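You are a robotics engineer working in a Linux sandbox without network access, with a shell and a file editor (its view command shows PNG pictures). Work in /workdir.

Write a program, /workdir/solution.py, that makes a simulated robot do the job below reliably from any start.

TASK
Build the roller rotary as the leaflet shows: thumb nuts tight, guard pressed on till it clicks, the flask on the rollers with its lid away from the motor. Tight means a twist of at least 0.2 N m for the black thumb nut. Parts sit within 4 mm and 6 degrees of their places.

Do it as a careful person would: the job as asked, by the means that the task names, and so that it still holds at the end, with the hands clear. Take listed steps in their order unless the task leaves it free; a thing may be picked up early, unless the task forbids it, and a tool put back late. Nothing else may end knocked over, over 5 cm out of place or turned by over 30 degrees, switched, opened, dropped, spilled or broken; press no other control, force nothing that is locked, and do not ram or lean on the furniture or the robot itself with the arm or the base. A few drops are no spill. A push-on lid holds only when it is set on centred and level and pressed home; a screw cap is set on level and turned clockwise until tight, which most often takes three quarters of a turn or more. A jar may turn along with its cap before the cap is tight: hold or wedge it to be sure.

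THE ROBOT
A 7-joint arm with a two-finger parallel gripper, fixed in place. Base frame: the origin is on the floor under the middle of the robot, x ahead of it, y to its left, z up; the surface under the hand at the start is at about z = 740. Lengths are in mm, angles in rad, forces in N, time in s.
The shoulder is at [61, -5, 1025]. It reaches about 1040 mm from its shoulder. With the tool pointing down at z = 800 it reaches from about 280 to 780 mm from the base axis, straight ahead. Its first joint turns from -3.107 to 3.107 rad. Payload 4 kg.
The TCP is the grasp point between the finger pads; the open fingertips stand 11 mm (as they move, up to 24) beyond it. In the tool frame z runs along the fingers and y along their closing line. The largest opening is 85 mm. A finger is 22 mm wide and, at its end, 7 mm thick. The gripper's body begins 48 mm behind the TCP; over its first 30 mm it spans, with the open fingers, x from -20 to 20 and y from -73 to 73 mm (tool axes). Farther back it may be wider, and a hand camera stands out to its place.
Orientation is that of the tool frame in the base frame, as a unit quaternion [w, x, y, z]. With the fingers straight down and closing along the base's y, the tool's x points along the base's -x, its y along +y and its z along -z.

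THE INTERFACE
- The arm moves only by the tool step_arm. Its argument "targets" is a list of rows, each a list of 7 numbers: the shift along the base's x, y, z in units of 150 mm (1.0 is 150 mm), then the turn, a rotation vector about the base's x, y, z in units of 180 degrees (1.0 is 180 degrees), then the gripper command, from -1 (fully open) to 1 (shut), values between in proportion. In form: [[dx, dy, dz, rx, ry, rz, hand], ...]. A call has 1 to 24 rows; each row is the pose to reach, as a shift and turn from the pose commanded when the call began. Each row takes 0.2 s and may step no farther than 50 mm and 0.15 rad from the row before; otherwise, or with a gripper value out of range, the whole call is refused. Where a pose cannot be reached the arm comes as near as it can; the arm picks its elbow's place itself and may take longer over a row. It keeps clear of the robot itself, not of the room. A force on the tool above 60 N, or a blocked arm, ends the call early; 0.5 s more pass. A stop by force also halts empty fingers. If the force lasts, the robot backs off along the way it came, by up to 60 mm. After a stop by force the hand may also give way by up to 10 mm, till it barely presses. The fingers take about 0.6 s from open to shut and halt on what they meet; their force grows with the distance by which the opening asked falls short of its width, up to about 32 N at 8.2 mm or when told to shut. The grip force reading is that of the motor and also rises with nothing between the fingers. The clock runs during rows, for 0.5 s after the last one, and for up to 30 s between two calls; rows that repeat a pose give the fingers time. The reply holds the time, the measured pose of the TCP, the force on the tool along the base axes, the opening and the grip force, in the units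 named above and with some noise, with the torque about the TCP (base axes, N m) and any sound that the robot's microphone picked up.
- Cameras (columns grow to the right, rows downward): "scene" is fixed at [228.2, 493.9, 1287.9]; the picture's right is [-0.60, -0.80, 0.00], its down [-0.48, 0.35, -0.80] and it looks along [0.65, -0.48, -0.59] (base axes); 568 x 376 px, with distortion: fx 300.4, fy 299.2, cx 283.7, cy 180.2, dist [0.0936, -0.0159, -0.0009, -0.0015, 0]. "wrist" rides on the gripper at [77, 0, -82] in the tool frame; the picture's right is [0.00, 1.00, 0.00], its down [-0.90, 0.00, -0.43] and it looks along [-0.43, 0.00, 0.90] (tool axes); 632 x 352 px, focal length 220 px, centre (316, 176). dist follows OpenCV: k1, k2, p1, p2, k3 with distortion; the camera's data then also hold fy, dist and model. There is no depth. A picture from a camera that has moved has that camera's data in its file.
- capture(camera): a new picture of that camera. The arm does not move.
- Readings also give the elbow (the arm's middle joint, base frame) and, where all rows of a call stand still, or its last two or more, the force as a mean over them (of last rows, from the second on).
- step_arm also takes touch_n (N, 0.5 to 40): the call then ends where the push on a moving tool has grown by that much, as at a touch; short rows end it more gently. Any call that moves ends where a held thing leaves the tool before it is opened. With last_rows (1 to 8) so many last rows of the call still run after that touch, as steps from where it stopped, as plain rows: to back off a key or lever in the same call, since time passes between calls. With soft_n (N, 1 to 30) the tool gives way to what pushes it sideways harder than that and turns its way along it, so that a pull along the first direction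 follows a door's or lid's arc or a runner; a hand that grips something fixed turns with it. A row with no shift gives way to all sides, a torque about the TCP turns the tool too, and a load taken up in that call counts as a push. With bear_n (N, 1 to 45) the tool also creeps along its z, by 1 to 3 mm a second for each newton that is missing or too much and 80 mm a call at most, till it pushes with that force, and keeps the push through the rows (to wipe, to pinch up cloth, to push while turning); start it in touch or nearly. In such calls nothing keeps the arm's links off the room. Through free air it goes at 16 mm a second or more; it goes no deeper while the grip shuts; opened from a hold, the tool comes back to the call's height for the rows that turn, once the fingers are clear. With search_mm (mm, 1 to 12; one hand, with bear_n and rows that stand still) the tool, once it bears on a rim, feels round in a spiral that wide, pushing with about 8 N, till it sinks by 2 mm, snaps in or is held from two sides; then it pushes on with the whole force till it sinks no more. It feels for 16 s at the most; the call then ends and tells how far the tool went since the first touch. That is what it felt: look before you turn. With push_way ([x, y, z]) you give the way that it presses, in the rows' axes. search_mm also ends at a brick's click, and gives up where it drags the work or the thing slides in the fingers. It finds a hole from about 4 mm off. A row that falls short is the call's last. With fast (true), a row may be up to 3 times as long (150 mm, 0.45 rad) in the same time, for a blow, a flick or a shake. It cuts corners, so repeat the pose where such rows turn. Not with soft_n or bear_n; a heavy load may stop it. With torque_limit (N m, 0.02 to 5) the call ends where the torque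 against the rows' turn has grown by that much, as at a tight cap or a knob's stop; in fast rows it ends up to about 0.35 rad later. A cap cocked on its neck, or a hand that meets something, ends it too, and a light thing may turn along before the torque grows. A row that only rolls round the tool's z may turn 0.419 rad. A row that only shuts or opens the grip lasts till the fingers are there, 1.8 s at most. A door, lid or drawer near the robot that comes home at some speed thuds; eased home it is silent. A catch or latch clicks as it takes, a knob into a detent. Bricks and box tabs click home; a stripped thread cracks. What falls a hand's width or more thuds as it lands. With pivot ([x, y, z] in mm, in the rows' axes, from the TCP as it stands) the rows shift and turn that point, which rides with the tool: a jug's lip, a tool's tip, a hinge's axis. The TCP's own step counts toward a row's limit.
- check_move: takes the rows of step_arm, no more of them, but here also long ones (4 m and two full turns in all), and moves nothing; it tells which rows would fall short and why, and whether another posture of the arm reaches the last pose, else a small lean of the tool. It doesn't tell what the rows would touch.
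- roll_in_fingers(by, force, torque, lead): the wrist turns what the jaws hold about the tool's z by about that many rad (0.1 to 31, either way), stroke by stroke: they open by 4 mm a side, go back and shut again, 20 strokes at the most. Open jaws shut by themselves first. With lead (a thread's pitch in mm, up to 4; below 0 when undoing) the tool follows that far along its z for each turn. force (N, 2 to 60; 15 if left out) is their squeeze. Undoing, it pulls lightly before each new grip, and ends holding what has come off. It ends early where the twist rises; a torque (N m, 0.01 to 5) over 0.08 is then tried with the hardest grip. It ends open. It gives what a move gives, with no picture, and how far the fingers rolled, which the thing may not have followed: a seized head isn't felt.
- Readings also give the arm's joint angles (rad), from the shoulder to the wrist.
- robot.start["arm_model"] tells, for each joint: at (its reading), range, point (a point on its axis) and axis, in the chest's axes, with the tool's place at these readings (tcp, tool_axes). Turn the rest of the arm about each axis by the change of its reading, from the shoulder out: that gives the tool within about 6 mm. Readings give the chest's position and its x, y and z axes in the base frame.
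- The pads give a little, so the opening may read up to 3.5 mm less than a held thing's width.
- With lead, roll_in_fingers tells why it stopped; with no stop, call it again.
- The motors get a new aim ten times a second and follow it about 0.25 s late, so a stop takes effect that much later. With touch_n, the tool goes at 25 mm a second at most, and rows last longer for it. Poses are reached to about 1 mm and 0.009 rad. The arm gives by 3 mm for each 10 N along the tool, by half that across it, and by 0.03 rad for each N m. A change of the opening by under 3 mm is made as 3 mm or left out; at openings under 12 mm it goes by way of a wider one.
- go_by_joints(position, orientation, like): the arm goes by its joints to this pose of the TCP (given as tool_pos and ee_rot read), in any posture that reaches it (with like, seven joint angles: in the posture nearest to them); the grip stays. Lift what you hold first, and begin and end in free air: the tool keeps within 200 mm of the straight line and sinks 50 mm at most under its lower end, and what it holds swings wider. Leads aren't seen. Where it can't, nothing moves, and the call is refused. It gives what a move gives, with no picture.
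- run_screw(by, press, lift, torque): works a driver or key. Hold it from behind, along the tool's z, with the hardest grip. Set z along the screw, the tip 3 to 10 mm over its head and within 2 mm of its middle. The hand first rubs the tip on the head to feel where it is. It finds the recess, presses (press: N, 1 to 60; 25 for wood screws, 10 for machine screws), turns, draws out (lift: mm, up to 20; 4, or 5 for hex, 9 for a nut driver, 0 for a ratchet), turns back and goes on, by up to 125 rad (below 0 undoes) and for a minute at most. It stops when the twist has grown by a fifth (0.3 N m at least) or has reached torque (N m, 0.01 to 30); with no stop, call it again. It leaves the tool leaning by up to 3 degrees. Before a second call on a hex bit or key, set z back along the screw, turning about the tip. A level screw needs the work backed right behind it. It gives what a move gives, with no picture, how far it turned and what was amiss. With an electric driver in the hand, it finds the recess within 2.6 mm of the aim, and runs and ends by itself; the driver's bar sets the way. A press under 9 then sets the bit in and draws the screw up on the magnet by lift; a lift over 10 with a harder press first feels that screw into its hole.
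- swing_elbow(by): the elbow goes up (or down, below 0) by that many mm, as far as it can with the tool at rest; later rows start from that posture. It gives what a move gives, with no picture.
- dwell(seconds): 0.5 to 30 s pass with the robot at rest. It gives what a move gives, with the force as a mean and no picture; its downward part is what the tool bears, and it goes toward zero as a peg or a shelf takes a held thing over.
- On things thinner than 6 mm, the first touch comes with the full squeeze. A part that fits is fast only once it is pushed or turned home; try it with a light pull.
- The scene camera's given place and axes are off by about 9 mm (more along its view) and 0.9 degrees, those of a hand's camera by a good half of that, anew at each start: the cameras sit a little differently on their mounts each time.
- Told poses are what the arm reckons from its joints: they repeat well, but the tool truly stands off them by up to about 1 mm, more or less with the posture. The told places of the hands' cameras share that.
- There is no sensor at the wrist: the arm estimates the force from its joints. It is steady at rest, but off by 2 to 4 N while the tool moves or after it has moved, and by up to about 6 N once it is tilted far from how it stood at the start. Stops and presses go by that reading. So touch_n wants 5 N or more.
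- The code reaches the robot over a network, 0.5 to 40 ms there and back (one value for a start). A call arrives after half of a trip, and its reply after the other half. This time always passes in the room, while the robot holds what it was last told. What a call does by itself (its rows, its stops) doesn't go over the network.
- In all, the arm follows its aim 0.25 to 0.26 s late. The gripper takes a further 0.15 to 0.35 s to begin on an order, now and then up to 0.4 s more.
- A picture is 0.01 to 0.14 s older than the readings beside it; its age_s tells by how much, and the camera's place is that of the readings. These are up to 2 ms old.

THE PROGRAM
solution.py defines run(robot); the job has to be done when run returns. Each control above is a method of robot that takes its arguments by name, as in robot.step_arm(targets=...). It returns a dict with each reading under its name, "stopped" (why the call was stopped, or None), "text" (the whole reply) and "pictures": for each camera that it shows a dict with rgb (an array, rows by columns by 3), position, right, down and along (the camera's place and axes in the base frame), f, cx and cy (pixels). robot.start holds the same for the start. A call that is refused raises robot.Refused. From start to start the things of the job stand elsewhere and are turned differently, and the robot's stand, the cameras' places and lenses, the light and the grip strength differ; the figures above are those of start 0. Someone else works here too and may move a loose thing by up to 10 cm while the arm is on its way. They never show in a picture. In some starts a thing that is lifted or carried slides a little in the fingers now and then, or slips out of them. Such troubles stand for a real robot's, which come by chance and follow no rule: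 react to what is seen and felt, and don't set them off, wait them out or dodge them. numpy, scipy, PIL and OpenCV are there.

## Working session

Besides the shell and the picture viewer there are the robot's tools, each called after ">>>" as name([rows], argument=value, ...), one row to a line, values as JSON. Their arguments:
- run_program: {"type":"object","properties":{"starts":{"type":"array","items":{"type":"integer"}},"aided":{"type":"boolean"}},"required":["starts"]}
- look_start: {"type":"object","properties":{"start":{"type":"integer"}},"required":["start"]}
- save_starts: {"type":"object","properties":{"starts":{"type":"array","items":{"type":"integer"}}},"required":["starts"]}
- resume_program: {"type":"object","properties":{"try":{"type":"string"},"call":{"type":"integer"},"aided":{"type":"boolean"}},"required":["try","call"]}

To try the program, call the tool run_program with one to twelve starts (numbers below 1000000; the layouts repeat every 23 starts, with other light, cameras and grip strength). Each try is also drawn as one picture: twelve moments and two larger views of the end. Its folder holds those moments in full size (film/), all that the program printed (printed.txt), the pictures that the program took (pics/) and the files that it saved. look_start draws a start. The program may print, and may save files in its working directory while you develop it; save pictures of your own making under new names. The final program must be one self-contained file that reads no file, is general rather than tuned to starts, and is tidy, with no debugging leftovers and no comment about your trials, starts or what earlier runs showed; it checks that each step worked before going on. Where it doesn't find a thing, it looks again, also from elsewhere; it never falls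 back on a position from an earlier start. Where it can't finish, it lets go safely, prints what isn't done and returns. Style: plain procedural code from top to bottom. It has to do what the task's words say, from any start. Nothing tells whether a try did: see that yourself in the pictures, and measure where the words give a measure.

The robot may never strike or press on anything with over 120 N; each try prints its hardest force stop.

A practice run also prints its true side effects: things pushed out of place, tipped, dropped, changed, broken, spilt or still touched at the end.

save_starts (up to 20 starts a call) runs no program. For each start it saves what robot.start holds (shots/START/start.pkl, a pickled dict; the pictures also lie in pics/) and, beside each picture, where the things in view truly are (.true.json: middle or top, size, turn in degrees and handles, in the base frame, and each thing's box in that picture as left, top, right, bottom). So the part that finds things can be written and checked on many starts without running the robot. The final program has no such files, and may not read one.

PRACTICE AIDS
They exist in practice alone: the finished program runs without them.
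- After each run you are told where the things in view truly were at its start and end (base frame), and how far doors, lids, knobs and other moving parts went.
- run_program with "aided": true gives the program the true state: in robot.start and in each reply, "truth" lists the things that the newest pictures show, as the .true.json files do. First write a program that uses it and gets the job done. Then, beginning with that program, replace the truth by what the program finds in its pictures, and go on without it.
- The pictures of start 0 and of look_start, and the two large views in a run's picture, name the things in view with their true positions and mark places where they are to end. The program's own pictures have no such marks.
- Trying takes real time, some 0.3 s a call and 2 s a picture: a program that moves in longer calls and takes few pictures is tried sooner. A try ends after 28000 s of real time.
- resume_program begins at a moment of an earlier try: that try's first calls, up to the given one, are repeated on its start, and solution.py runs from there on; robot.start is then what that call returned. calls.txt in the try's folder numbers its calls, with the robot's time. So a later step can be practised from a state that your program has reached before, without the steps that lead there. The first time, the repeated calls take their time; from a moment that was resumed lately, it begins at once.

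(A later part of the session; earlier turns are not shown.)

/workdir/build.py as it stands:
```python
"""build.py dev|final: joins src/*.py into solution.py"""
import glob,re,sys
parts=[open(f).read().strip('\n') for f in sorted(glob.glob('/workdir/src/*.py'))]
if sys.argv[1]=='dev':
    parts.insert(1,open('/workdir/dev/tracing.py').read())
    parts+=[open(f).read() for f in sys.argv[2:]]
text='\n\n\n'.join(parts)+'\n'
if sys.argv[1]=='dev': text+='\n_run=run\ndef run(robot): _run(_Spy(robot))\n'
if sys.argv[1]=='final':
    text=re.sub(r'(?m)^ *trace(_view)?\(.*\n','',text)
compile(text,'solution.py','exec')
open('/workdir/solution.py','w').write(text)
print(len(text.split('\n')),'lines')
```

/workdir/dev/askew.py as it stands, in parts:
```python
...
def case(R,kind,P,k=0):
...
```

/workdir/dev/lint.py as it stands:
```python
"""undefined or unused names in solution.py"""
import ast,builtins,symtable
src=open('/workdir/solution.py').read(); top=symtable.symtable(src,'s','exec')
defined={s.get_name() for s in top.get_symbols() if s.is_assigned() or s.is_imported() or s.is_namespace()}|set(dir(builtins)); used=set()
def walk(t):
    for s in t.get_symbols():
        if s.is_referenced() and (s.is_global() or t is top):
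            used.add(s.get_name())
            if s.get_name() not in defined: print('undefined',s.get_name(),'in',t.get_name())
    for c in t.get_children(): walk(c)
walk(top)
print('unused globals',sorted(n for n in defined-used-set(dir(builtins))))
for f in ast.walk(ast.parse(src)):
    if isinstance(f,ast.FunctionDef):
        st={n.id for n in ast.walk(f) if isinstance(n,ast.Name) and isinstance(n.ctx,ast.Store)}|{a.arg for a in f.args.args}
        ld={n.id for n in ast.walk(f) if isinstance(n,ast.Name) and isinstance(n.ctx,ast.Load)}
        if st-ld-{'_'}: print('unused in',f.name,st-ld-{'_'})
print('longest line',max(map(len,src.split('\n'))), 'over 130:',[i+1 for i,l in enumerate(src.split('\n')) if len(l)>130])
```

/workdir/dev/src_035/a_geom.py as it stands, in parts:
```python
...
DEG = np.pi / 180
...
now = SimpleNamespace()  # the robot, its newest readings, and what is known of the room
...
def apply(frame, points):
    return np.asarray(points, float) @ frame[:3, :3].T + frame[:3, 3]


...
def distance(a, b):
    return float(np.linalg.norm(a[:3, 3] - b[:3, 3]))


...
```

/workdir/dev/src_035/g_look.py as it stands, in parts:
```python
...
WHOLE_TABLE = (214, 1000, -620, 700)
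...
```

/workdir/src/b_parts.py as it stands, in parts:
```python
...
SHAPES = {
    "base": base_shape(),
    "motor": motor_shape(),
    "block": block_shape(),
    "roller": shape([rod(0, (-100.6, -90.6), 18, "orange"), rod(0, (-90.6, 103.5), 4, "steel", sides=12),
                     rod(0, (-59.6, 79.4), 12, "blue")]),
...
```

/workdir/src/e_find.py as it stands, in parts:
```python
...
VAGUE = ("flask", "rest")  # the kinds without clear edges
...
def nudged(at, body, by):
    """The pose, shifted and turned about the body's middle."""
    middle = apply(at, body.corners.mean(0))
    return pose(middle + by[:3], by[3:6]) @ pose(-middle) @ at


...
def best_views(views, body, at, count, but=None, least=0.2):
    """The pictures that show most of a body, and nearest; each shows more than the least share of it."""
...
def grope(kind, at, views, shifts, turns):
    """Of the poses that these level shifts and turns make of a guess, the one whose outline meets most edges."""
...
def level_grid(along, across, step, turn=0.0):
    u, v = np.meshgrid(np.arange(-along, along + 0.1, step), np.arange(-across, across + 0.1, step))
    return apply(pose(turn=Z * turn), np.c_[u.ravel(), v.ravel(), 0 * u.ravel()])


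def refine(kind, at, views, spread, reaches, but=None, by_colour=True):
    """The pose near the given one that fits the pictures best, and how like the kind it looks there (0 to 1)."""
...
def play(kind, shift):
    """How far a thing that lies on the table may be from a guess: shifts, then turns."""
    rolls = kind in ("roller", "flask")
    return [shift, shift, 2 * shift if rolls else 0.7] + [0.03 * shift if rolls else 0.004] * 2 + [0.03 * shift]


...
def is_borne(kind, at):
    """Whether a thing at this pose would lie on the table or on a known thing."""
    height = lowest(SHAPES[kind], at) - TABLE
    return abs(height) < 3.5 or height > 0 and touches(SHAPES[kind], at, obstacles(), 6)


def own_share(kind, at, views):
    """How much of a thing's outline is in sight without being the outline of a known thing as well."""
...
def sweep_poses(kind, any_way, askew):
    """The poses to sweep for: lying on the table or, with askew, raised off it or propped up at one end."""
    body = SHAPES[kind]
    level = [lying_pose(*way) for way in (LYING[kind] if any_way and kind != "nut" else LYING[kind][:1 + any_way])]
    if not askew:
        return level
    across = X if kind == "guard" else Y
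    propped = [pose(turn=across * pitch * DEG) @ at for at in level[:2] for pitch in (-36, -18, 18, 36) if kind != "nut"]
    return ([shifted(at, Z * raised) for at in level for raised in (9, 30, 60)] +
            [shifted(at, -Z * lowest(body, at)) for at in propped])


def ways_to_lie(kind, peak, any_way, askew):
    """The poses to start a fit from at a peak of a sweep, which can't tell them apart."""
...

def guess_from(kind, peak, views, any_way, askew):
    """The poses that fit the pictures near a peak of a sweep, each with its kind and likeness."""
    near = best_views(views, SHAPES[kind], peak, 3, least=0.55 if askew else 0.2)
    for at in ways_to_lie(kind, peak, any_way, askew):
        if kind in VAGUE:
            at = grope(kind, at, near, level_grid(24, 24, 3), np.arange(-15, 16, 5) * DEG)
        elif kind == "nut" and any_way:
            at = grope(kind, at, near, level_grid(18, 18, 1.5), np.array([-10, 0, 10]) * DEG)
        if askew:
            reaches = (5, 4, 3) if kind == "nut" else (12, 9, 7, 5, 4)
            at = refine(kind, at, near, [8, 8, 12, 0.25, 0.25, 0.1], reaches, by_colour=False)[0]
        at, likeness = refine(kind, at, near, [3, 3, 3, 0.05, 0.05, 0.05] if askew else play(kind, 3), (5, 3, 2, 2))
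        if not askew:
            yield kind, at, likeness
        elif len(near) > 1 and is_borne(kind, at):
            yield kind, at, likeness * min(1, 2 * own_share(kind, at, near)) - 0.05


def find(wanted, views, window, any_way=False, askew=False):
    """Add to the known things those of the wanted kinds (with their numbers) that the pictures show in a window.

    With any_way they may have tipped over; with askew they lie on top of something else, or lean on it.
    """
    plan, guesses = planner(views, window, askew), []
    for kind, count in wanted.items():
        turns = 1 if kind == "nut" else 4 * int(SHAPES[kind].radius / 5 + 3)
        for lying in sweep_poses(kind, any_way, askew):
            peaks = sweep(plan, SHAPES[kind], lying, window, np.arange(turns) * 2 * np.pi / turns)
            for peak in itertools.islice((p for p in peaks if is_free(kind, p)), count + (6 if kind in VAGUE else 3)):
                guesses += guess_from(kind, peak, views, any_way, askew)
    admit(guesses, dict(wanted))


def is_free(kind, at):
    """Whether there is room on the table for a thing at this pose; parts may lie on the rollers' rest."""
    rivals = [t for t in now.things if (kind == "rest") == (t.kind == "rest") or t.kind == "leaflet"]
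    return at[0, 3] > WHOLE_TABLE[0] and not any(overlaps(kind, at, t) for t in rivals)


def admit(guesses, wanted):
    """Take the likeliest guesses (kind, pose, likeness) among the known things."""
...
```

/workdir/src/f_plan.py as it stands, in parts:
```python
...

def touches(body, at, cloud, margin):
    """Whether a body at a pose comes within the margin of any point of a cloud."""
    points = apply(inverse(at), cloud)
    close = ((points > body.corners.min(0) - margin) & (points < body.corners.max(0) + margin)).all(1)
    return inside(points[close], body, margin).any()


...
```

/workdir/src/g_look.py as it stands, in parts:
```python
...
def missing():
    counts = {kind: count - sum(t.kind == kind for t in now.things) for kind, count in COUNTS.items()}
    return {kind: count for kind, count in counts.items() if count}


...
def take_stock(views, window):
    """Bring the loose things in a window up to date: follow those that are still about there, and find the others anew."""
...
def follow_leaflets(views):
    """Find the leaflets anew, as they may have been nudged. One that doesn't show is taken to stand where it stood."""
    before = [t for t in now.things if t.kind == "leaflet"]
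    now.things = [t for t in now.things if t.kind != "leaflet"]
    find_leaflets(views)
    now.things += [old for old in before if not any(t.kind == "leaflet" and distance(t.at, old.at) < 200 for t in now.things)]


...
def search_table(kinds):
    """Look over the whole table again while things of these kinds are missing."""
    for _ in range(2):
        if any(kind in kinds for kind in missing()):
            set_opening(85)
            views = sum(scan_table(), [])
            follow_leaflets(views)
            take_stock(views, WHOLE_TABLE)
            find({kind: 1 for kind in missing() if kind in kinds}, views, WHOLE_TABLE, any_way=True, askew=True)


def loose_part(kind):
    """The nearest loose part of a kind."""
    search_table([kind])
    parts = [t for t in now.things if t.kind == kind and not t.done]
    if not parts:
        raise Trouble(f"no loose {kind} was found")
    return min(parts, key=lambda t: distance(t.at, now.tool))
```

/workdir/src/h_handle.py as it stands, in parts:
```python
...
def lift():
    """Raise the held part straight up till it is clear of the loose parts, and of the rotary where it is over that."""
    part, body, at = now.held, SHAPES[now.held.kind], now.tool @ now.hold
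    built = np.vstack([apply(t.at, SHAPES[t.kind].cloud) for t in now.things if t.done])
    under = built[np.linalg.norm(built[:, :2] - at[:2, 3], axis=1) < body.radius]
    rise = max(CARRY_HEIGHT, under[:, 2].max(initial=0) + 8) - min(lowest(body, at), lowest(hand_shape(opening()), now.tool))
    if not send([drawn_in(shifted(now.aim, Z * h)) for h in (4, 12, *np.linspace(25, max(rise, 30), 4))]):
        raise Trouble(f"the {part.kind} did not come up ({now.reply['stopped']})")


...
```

View /tmp/q.png

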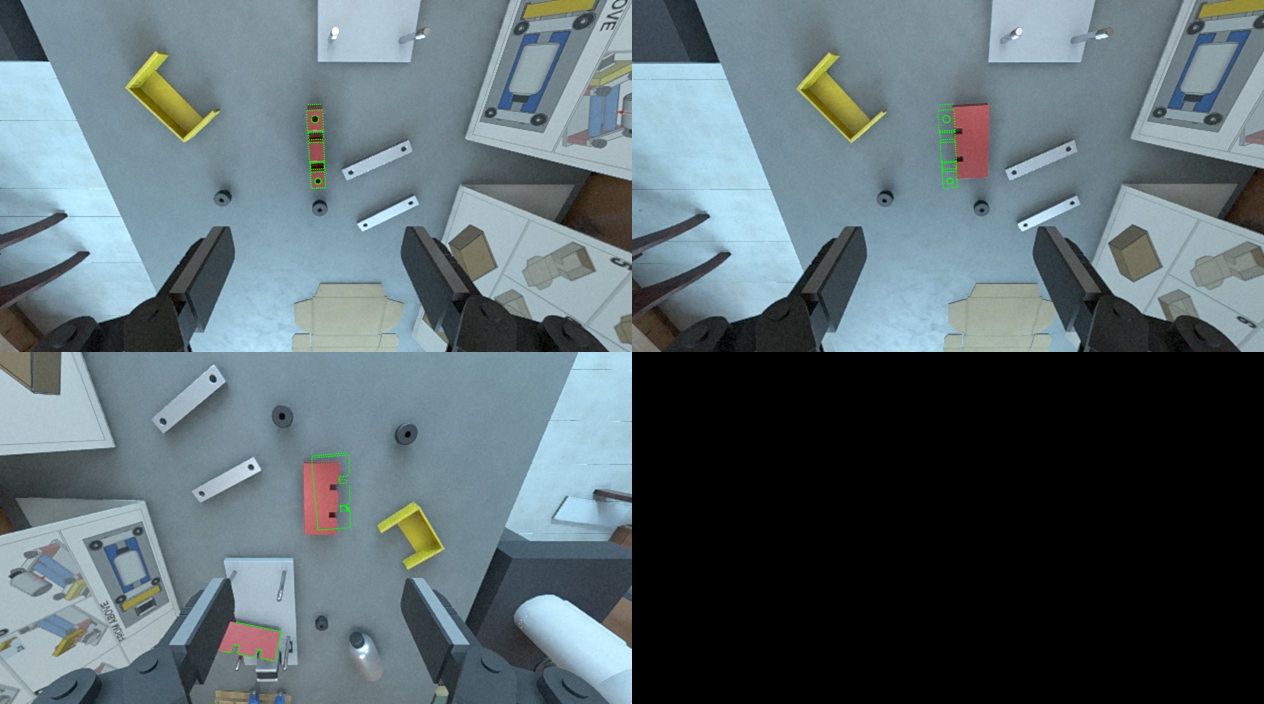

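```bash
cd /workdir && python - <<'E'
def sub(f,a,b):
    s=open(f).read(); assert s.count(a)==1,(f,a,s.count(a)); open(f,'w').write(s.replace(a,b))
sub('src/f_plan.py','''def touches(body, at, cloud, margin):''','''def rotary():
    """Points all over the base and what has been put on it."""
    return np.vstack([apply(t.at, SHAPES[t.kind].cloud) for t in now.things if t.done])


def touches(body, at, cloud, margin):''')
sub('src/h_handle.py','''    part, body, at = now.held, SHAPES[now.held.kind], now.tool @ now.hold
    built = np.vstack([apply(t.at, SHAPES[t.kind].cloud) for t in now.things if t.done])
''','''    part, body, at, built = now.held, SHAPES[now.held.kind], now.tool @ now.hold, rotary()
''')
sub('src/g_look.py','''    """The nearest loose part of a kind."""''','''    """A loose part of a kind: one that has fallen on the rotary, where it is in the way, or else the nearest."""''')
sub('src/g_look.py','''key=lambda t: distance(t.at, now.tool))''','''key=lambda t: (not touches(SHAPES[kind], t.at, rotary(), 5), distance(t.at, now.tool)))''')
sub('src/e_find.py','''(9, 30, 60)''','''(9, 30, 55, 70)''')
s=open('src/e_find.py').read()
a=s.index('def guess_from('); b=s.index('def find(wanted')
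s=s[:a]+'''def fit_askew(kind, starts, views):
    """The poses, tilted at will but borne by something, that fit the pictures; each with its kind and likeness."""
    near = best_views(views, SHAPES[kind], starts[0], 3, least=0.55)
    reaches = (5, 4, 3) if kind == "nut" else (12, 9, 7, 5, 4)
    for at in starts if len(near) > 1 else ():
        at = refine(kind, at, near, [8, 8, 12, 0.25, 0.25, 0.1], reaches, by_colour=False)[0]
        at, likeness = refine(kind, at, near, [3, 3, 3, 0.05, 0.05, 0.05], (5, 3, 2, 2))
        if is_borne(kind, at):
            yield kind, at, likeness * min(1, 2 * own_share(kind, at, near)) - 0.05


def guess_from(kind, peak, views, any_way, askew):
    """The poses that fit the pictures near a peak of a sweep, each with its kind and likeness."""
    near, starts = best_views(views, SHAPES[kind], peak, 3), ways_to_lie(kind, peak, any_way, askew)
    if kind in VAGUE:
        starts = [grope(kind, at, near, level_grid(24, 24, 3), np.arange(-15, 16, 5) * DEG) for at in starts]
    elif kind == "nut" and any_way:
        starts = [grope(kind, at, near, level_grid(18, 18, 1.5), np.array([-10, 0, 10]) * DEG) for at in starts]
    if askew:
        return list(fit_askew(kind, starts, views))
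    return [(kind, *refine(kind, at, near, play(kind, 3), (5, 3, 2, 2))) for at in starts]


'''+s[b:]
open('src/e_find.py','w').write(s)
sub('src/e_find.py','''    admit(guesses, dict(wanted))
''','''    for count in (3, 2, 1) if askew else ():  # the best fits may have come to rest at a wrong tilt
        for kind, at, _ in sorted(guesses, key=lambda g: -g[2])[:count]:
            tilted = [nudged(at, SHAPES[kind], np.r_[0, 0, 0, axis * angle * DEG])
                      for axis in at[:3, :3].T for angle in (-40, -20, 20, 40)]
            guesses += fit_askew(kind, tilted, views)
    admit(guesses, dict(wanted))
''')
E
cd dev; sed -i "s/^CASES=\[/CASES=[('036_start195','bar',(541,-63,776)),/" askew.py; python askew.py
```

```text
036_start195 [([610.0, -9.0, 807.0], 5.0, 0), ([541.0, -63.0, 776.0], 5.0, 36)] {'bar': 1}
    0.41 [660.55 -72.49 786.12] [-0.01 -0.09  1.  ] 65
    0.4 [661.46 -72.85 779.1 ] [-0.17 -0.23  0.96] 65
    0.32 [547.61 -58.83 766.2 ] [-0.34 -0.06  0.94] 65
037_start195 [([610.0, -9.0, 807.0], 5.0, 0), ([600.0, -76.0, 810.0], 10.0, 0)] {'bar': 1}
    0.84 [599.74 -76.6  810.1 ] [-0.01  0.05  1.  ] 65
    0.84 [599.73 -76.62 810.13] [-0.01  0.04  1.  ] 65
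    0.84 [599.74 -76.6  810.1 ] [-0.01  0.05  1.  ] 65
    0.84 [599.73 -76.62 810.13] [-0.01  0.04  1.  ] 65
037_start183 [([631.0, 90.0, 807.0], 2.0, 0), ([641.0, 78.0, 820.0], 0.0, 29)] {'bar': 1, 'nut': 1}
    0.81 [641.53  77.65 819.2 ] [-0.    0.46  0.89] 59
    0.81 [641.53  77.65 819.2 ] [-0.    0.46  0.89] 59
    0.81 [641.53  77.65 819.2 ] [-0.    0.46  0.89] 59
    0.81 [641.53  77.65 819.2 ] [-0.    0.46  0.89] 59
037_start180 [([520.0, -4.0, 785.0], -7.0, 98)] {'guard': 1}
    0.83 [514.44 -13.97 784.97] [-0.7   0.71 -0.13] 140
    0.83 [514.44 -13.97 784.97] [-0.7   0.71 -0.13] 140
    0.83 [514.44 -13.97 784.97] [-0.7   0.71 -0.13] 140
    0.83 [514.44 -13.97 784.97] [-0.7   0.71 -0.13] 140
```

```bash
cd /workdir && python - <<'E'
def sub(f,a,b):
    s=open(f).read(); assert s.count(a)==1,(f,a,s.count(a)); open(f,'w').write(s.replace(a,b))
sub('src/g_look.py','''            find({kind: 1 for kind in missing() if kind in kinds}, views, WHOLE_TABLE, any_way=True, askew=True)''',
'''            fallen = {kind: 1 for kind in missing() if kind in kinds and kind != "rest"}
            find(fallen, views, WHOLE_TABLE, any_way=True, askew=True)''')
E
cd dev; cat > q.py <<'E'
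from askew import *
def neg(R,kind,k):
    V,_=case(R,kind,(0,0,0),k); t=time.time(); before=list(now.things)
    follow_leaflets(V); take_stock(V,WHOLE_TABLE)
    a=[t.at[:3,3].round() for t in now.things if t.kind==kind and not any(t is b for b in before)]
    G=[]; old=env.admit; env.admit=lambda g,w:G.extend(g)
    if kind in missing(): find({kind:1},V,WHOLE_TABLE,any_way=True,askew=True)
    env.admit=old; G=sorted([g for g in G if is_free(kind,g[1])],key=lambda g:-g[2])
    print(R,k,'level',a,'askew',[(round(g[2],2),g[1][:3,3].round()) for g in G[:1]],[t.at[:2,3].round() for t in now.things if t.kind=='leaflet'],round(time.time()-t),flush=True)
for c in eval(sys.argv[1]): neg(*c)
E
(timeout 570 python q.py "[('035_start195','nut',k) for k in (0,1,2,3,7,8)]" & timeout 570 python q.py "[('035_start180','nut',k) for k in (0,1,2)]+[('037_start171','flask',k) for k in (0,1)]"; wait)
```

```text
035_start180 0 level [] askew [(0.34, array([533.,  45., 761.]))] [array([881., -34.]), array([1091.,  384.]), array([ 882., -569.])] 98
035_start195 0 level [array([771., -57., 761.])] askew [(0.61, array([480.,  32., 746.]))] [array([ 883., -568.]), array([881., -14.])] 120
035_start195 1 level [array([772., -56., 760.]), array([480.,  32., 747.])] askew [] [array([881., -15.]), array([ 886., -570.])] 21
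035_start195 2 level [array([772., -56., 760.]), array([481.,  32., 747.])] askew [] [array([881., -14.]), array([ 883., -570.])] 11
035_start195 3 level [array([772., -56., 761.]), array([480.,  32., 747.])] askew [] [array([880., -14.]), array([ 882., -569.])] 24
035_start180 1 level [] askew [(0.34, array([ 572., -463.,  746.]))] [array([ 882., -569.]), array([880., -34.]), array([1090.,  386.])] 83
035_start195 7 level [array([772., -56., 760.])] askew [] [array([881., -16.]), array([ 886., -570.])] 19
035_start195 8 level [array([772., -57., 760.])] askew [] [array([881., -14.]), array([ 883., -570.])] 14
035_start180 2 level [] askew [(0.39, array([538.,  55., 760.]))] [array([ 882., -569.]), array([881., -35.])] 114
037_start171 0 level [] askew [(0.24, array([252.,  40., 783.]))] [array([932.,  51.]), array([ 934., -467.])] 107
037_start171 1 level [] askew [(0.35, array([ 234., -379.,  798.]))] [array([931.,  52.]), array([ 934., -468.])] 84
```

```bash
cd /workdir && python build.py final && python dev/lint.py && cp solution.py dev/final_038.py && grep -n -E "trace|truly|truth|pickle|open\(" solution.py | grep -v "opening(" ; cat src/d_arm.py
```

```text
1716 lines
unused globals ['run']
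longest line 128 over 130: []
1368:    best = max((at @ turn for turn in ALIKE[kind]), key=lambda p: np.trace(p[:3, :3].T @ other[:3, :3]))
# ---------------------------------------------------------------- the arm

SHOULDER, UPPER_ARM, FOREARM, HAND_LENGTH = np.array([60.0, 0.0, 1024.8]), 420.8, 314.3, 309.5
MOST_BEND = 1.98  # of the wrist
DOWN = pose(turn=Y * np.pi)


def wrist_of(tools):
    return tools[..., :3, 3] - HAND_LENGTH * tools[..., :3, 2] - SHOULDER


def posture(tools):
    """The joint angles, with the elbow up, for one pose of the tool or an array of them."""
    wrist = wrist_of(tools)
    span = np.linalg.norm(wrist, axis=-1)
    first = np.arctan2(wrist[..., 1], wrist[..., 0])
    elbow = np.arccos(np.clip((span ** 2 - UPPER_ARM ** 2 - FOREARM ** 2) / (2 * UPPER_ARM * FOREARM), -1, 1))
    second = np.arccos(wrist[..., 2] / span) - np.arctan2(FOREARM * np.sin(elbow), UPPER_ARM + FOREARM * np.cos(elbow))
    c, s, cp, sp = (f(a)[..., None] for a in (first, second + elbow) for f in (np.cos, np.sin))
    x, y, up = (tools[..., k, :3] for k in range(3))
    ahead, left = c * x + s * y, c * y - s * x
    across, along = cp * ahead - sp * up, sp * ahead + cp * up
    return np.stack([first, second, 0 * first, elbow, -np.arctan2(left[..., 2], across[..., 2]),
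                     np.arccos(np.clip(along[..., 2], -1, 1)), -np.arctan2(-along[..., 1], along[..., 0])], -1)


def in_reach(tools, slack=3.0):
    wrist, angles = wrist_of(tools), np.abs(posture(tools))
    span = np.linalg.norm(wrist, axis=-1)
    return ((265 < span) & (span < UPPER_ARM + FOREARM - slack) & (wrist[..., 0] > 120) & (angles[..., 4] < 1.4) &
            (0.2 < angles[..., 5]) & (angles[..., 6] < 2.6))


def drawn_in(tool, slack=3.0):
    """The pose, moved level toward the robot as far as it takes to reach it."""
    wrist = wrist_of(tool)
    excess = np.hypot(*wrist[:2]) - np.sqrt((UPPER_ARM + FOREARM - slack) ** 2 - wrist[2] ** 2)
    return shifted(tool, -unit(wrist * (1, 1, 0)) * max(excess, 0))


def upright(xyz, spin, lean=(0, 0, 0)):
    """A pose with the fingers down, spun about the vertical and then leaned by a rotation vector."""
    return pose(xyz, lean) @ pose(turn=Z * spin) @ DOWN


def spin_and_lean(tool):
    axis = np.cross(-Z, tool[:3, 2])
    lean = unit(axis) * np.arctan2(np.linalg.norm(axis), -tool[2, 2])
    return heading(pose(turn=-lean) @ tool @ DOWN), lean


def note(reply, aim=None):
    """Keep the newest readings, and the pose last commanded where that is known."""
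    w, x, y, z = reply["ee_rot"]
    now.reply, now.tool = reply, pose(reply["tool_pos"], Rotation.from_quat([x, y, z, w]).as_matrix())
    now.aim = now.tool if aim is None or reply["stopped"] else aim
    now.heard += reply.get("heard") or ""
    return reply


def send(poses, **options):
    """Run the tool through poses. Tells whether it got to the end unstopped."""
    poses = [p for a, b in zip([now.aim, *poses], poses) for p in line(a, b, 48)]
    while poses:
        batch, poses = poses[:24], poses[24:]
        rows = [[*map(float, (p[:3, 3] - now.aim[:3, 3]) / 150), *map(float, turn_between(now.aim, p) / np.pi), now.grip]
                for p in batch]
        note(now.robot.step_arm(targets=rows, **options), batch[-1])
        trace("send", len(batch), options, (now.tool - batch[-1])[:3, 3], turn_between(batch[-1], now.tool) * 1000, readings())
        if now.reply["stopped"]:
            return False
        if distance(now.tool, now.aim) > 15 and np.linalg.norm(now.reply["force"]) < 9:  # out of reach
            now.aim = now.tool
            return False
    return True


def line(start, end, stride):
    turn = turn_between(start, end)
    count = int(max(distance(start, end) / stride, np.linalg.norm(turn) / 0.14)) + 1
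    return [pose(start[:3, 3] + (end - start)[:3, 3] * k, pose(turn=turn * k)[:3, :3] @ start[:3, :3])
            for k in np.arange(1, count + 1) / count]


def slide(end, stride=25, **options):
    """Move the tool straight to a pose. Tells whether it got there unstopped."""
    return send(line(now.aim, end, stride), **options)


def swing(start, end, straighten):
    """Poses from start to end that spin the hand the way round that its last joint allows; it may straighten up between."""
    (spin_a, lean_a), (spin_b, lean_b) = spin_and_lean(start), spin_and_lean(end)
    a, b = np.array(now.reply["joint angles"]), posture(end)
    expected = b[0] + b[4] + b[6] - (a[0] + a[4] + a[6] - a[2] * np.cos(a[1]))
    spin = expected + wrap(spin_b - spin_a - expected)
    pace = 4 if straighten else 1
    tilt = pace * max(np.linalg.norm(lean_a), np.linalg.norm(lean_b)) if straighten else np.linalg.norm(lean_b - lean_a)
    count = int(max(distance(start, end) / 40, (abs(spin) + tilt) / 0.13)) + 1
    return [drawn_in(upright(start[:3, 3] + (end - start)[:3, 3] * k, spin_a + spin * k,
                             lean_a * max(0, 1 - pace * k) + lean_b * max(0, 1 - pace * (1 - k))))
            for k in np.arange(1, count + 1) / count]


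def by_joints(tool):
    x, y, z, w = Rotation.from_matrix(tool[:3, :3]).as_quat().tolist()
    note(now.robot.go_by_joints(position=tool[:3, 3].tolist(), orientation=[w, x, y, z], like=posture(tool).tolist()))


def unwind():
    """Where the arm has wound itself into an odd posture, raise the hand and bring the arm back by its joints."""
    angles = now.reply["joint angles"]
    if angles[5] < 0 or abs(angles[2]) > 1.5:
        slide(drawn_in(shifted(now.aim, Z * max(0, 1030 - now.aim[2, 3]))))
        by_joints(upright((480, now.tool[1, 3] / 2, 1060), np.pi))


def set_opening(width):
    now.grip = float(np.clip(1 - width / 42.5, -1, 1))
    send([now.aim] * 3)


def opening():
    return round(float(np.clip(now.reply["gripper_width"], 0, 85)))
```

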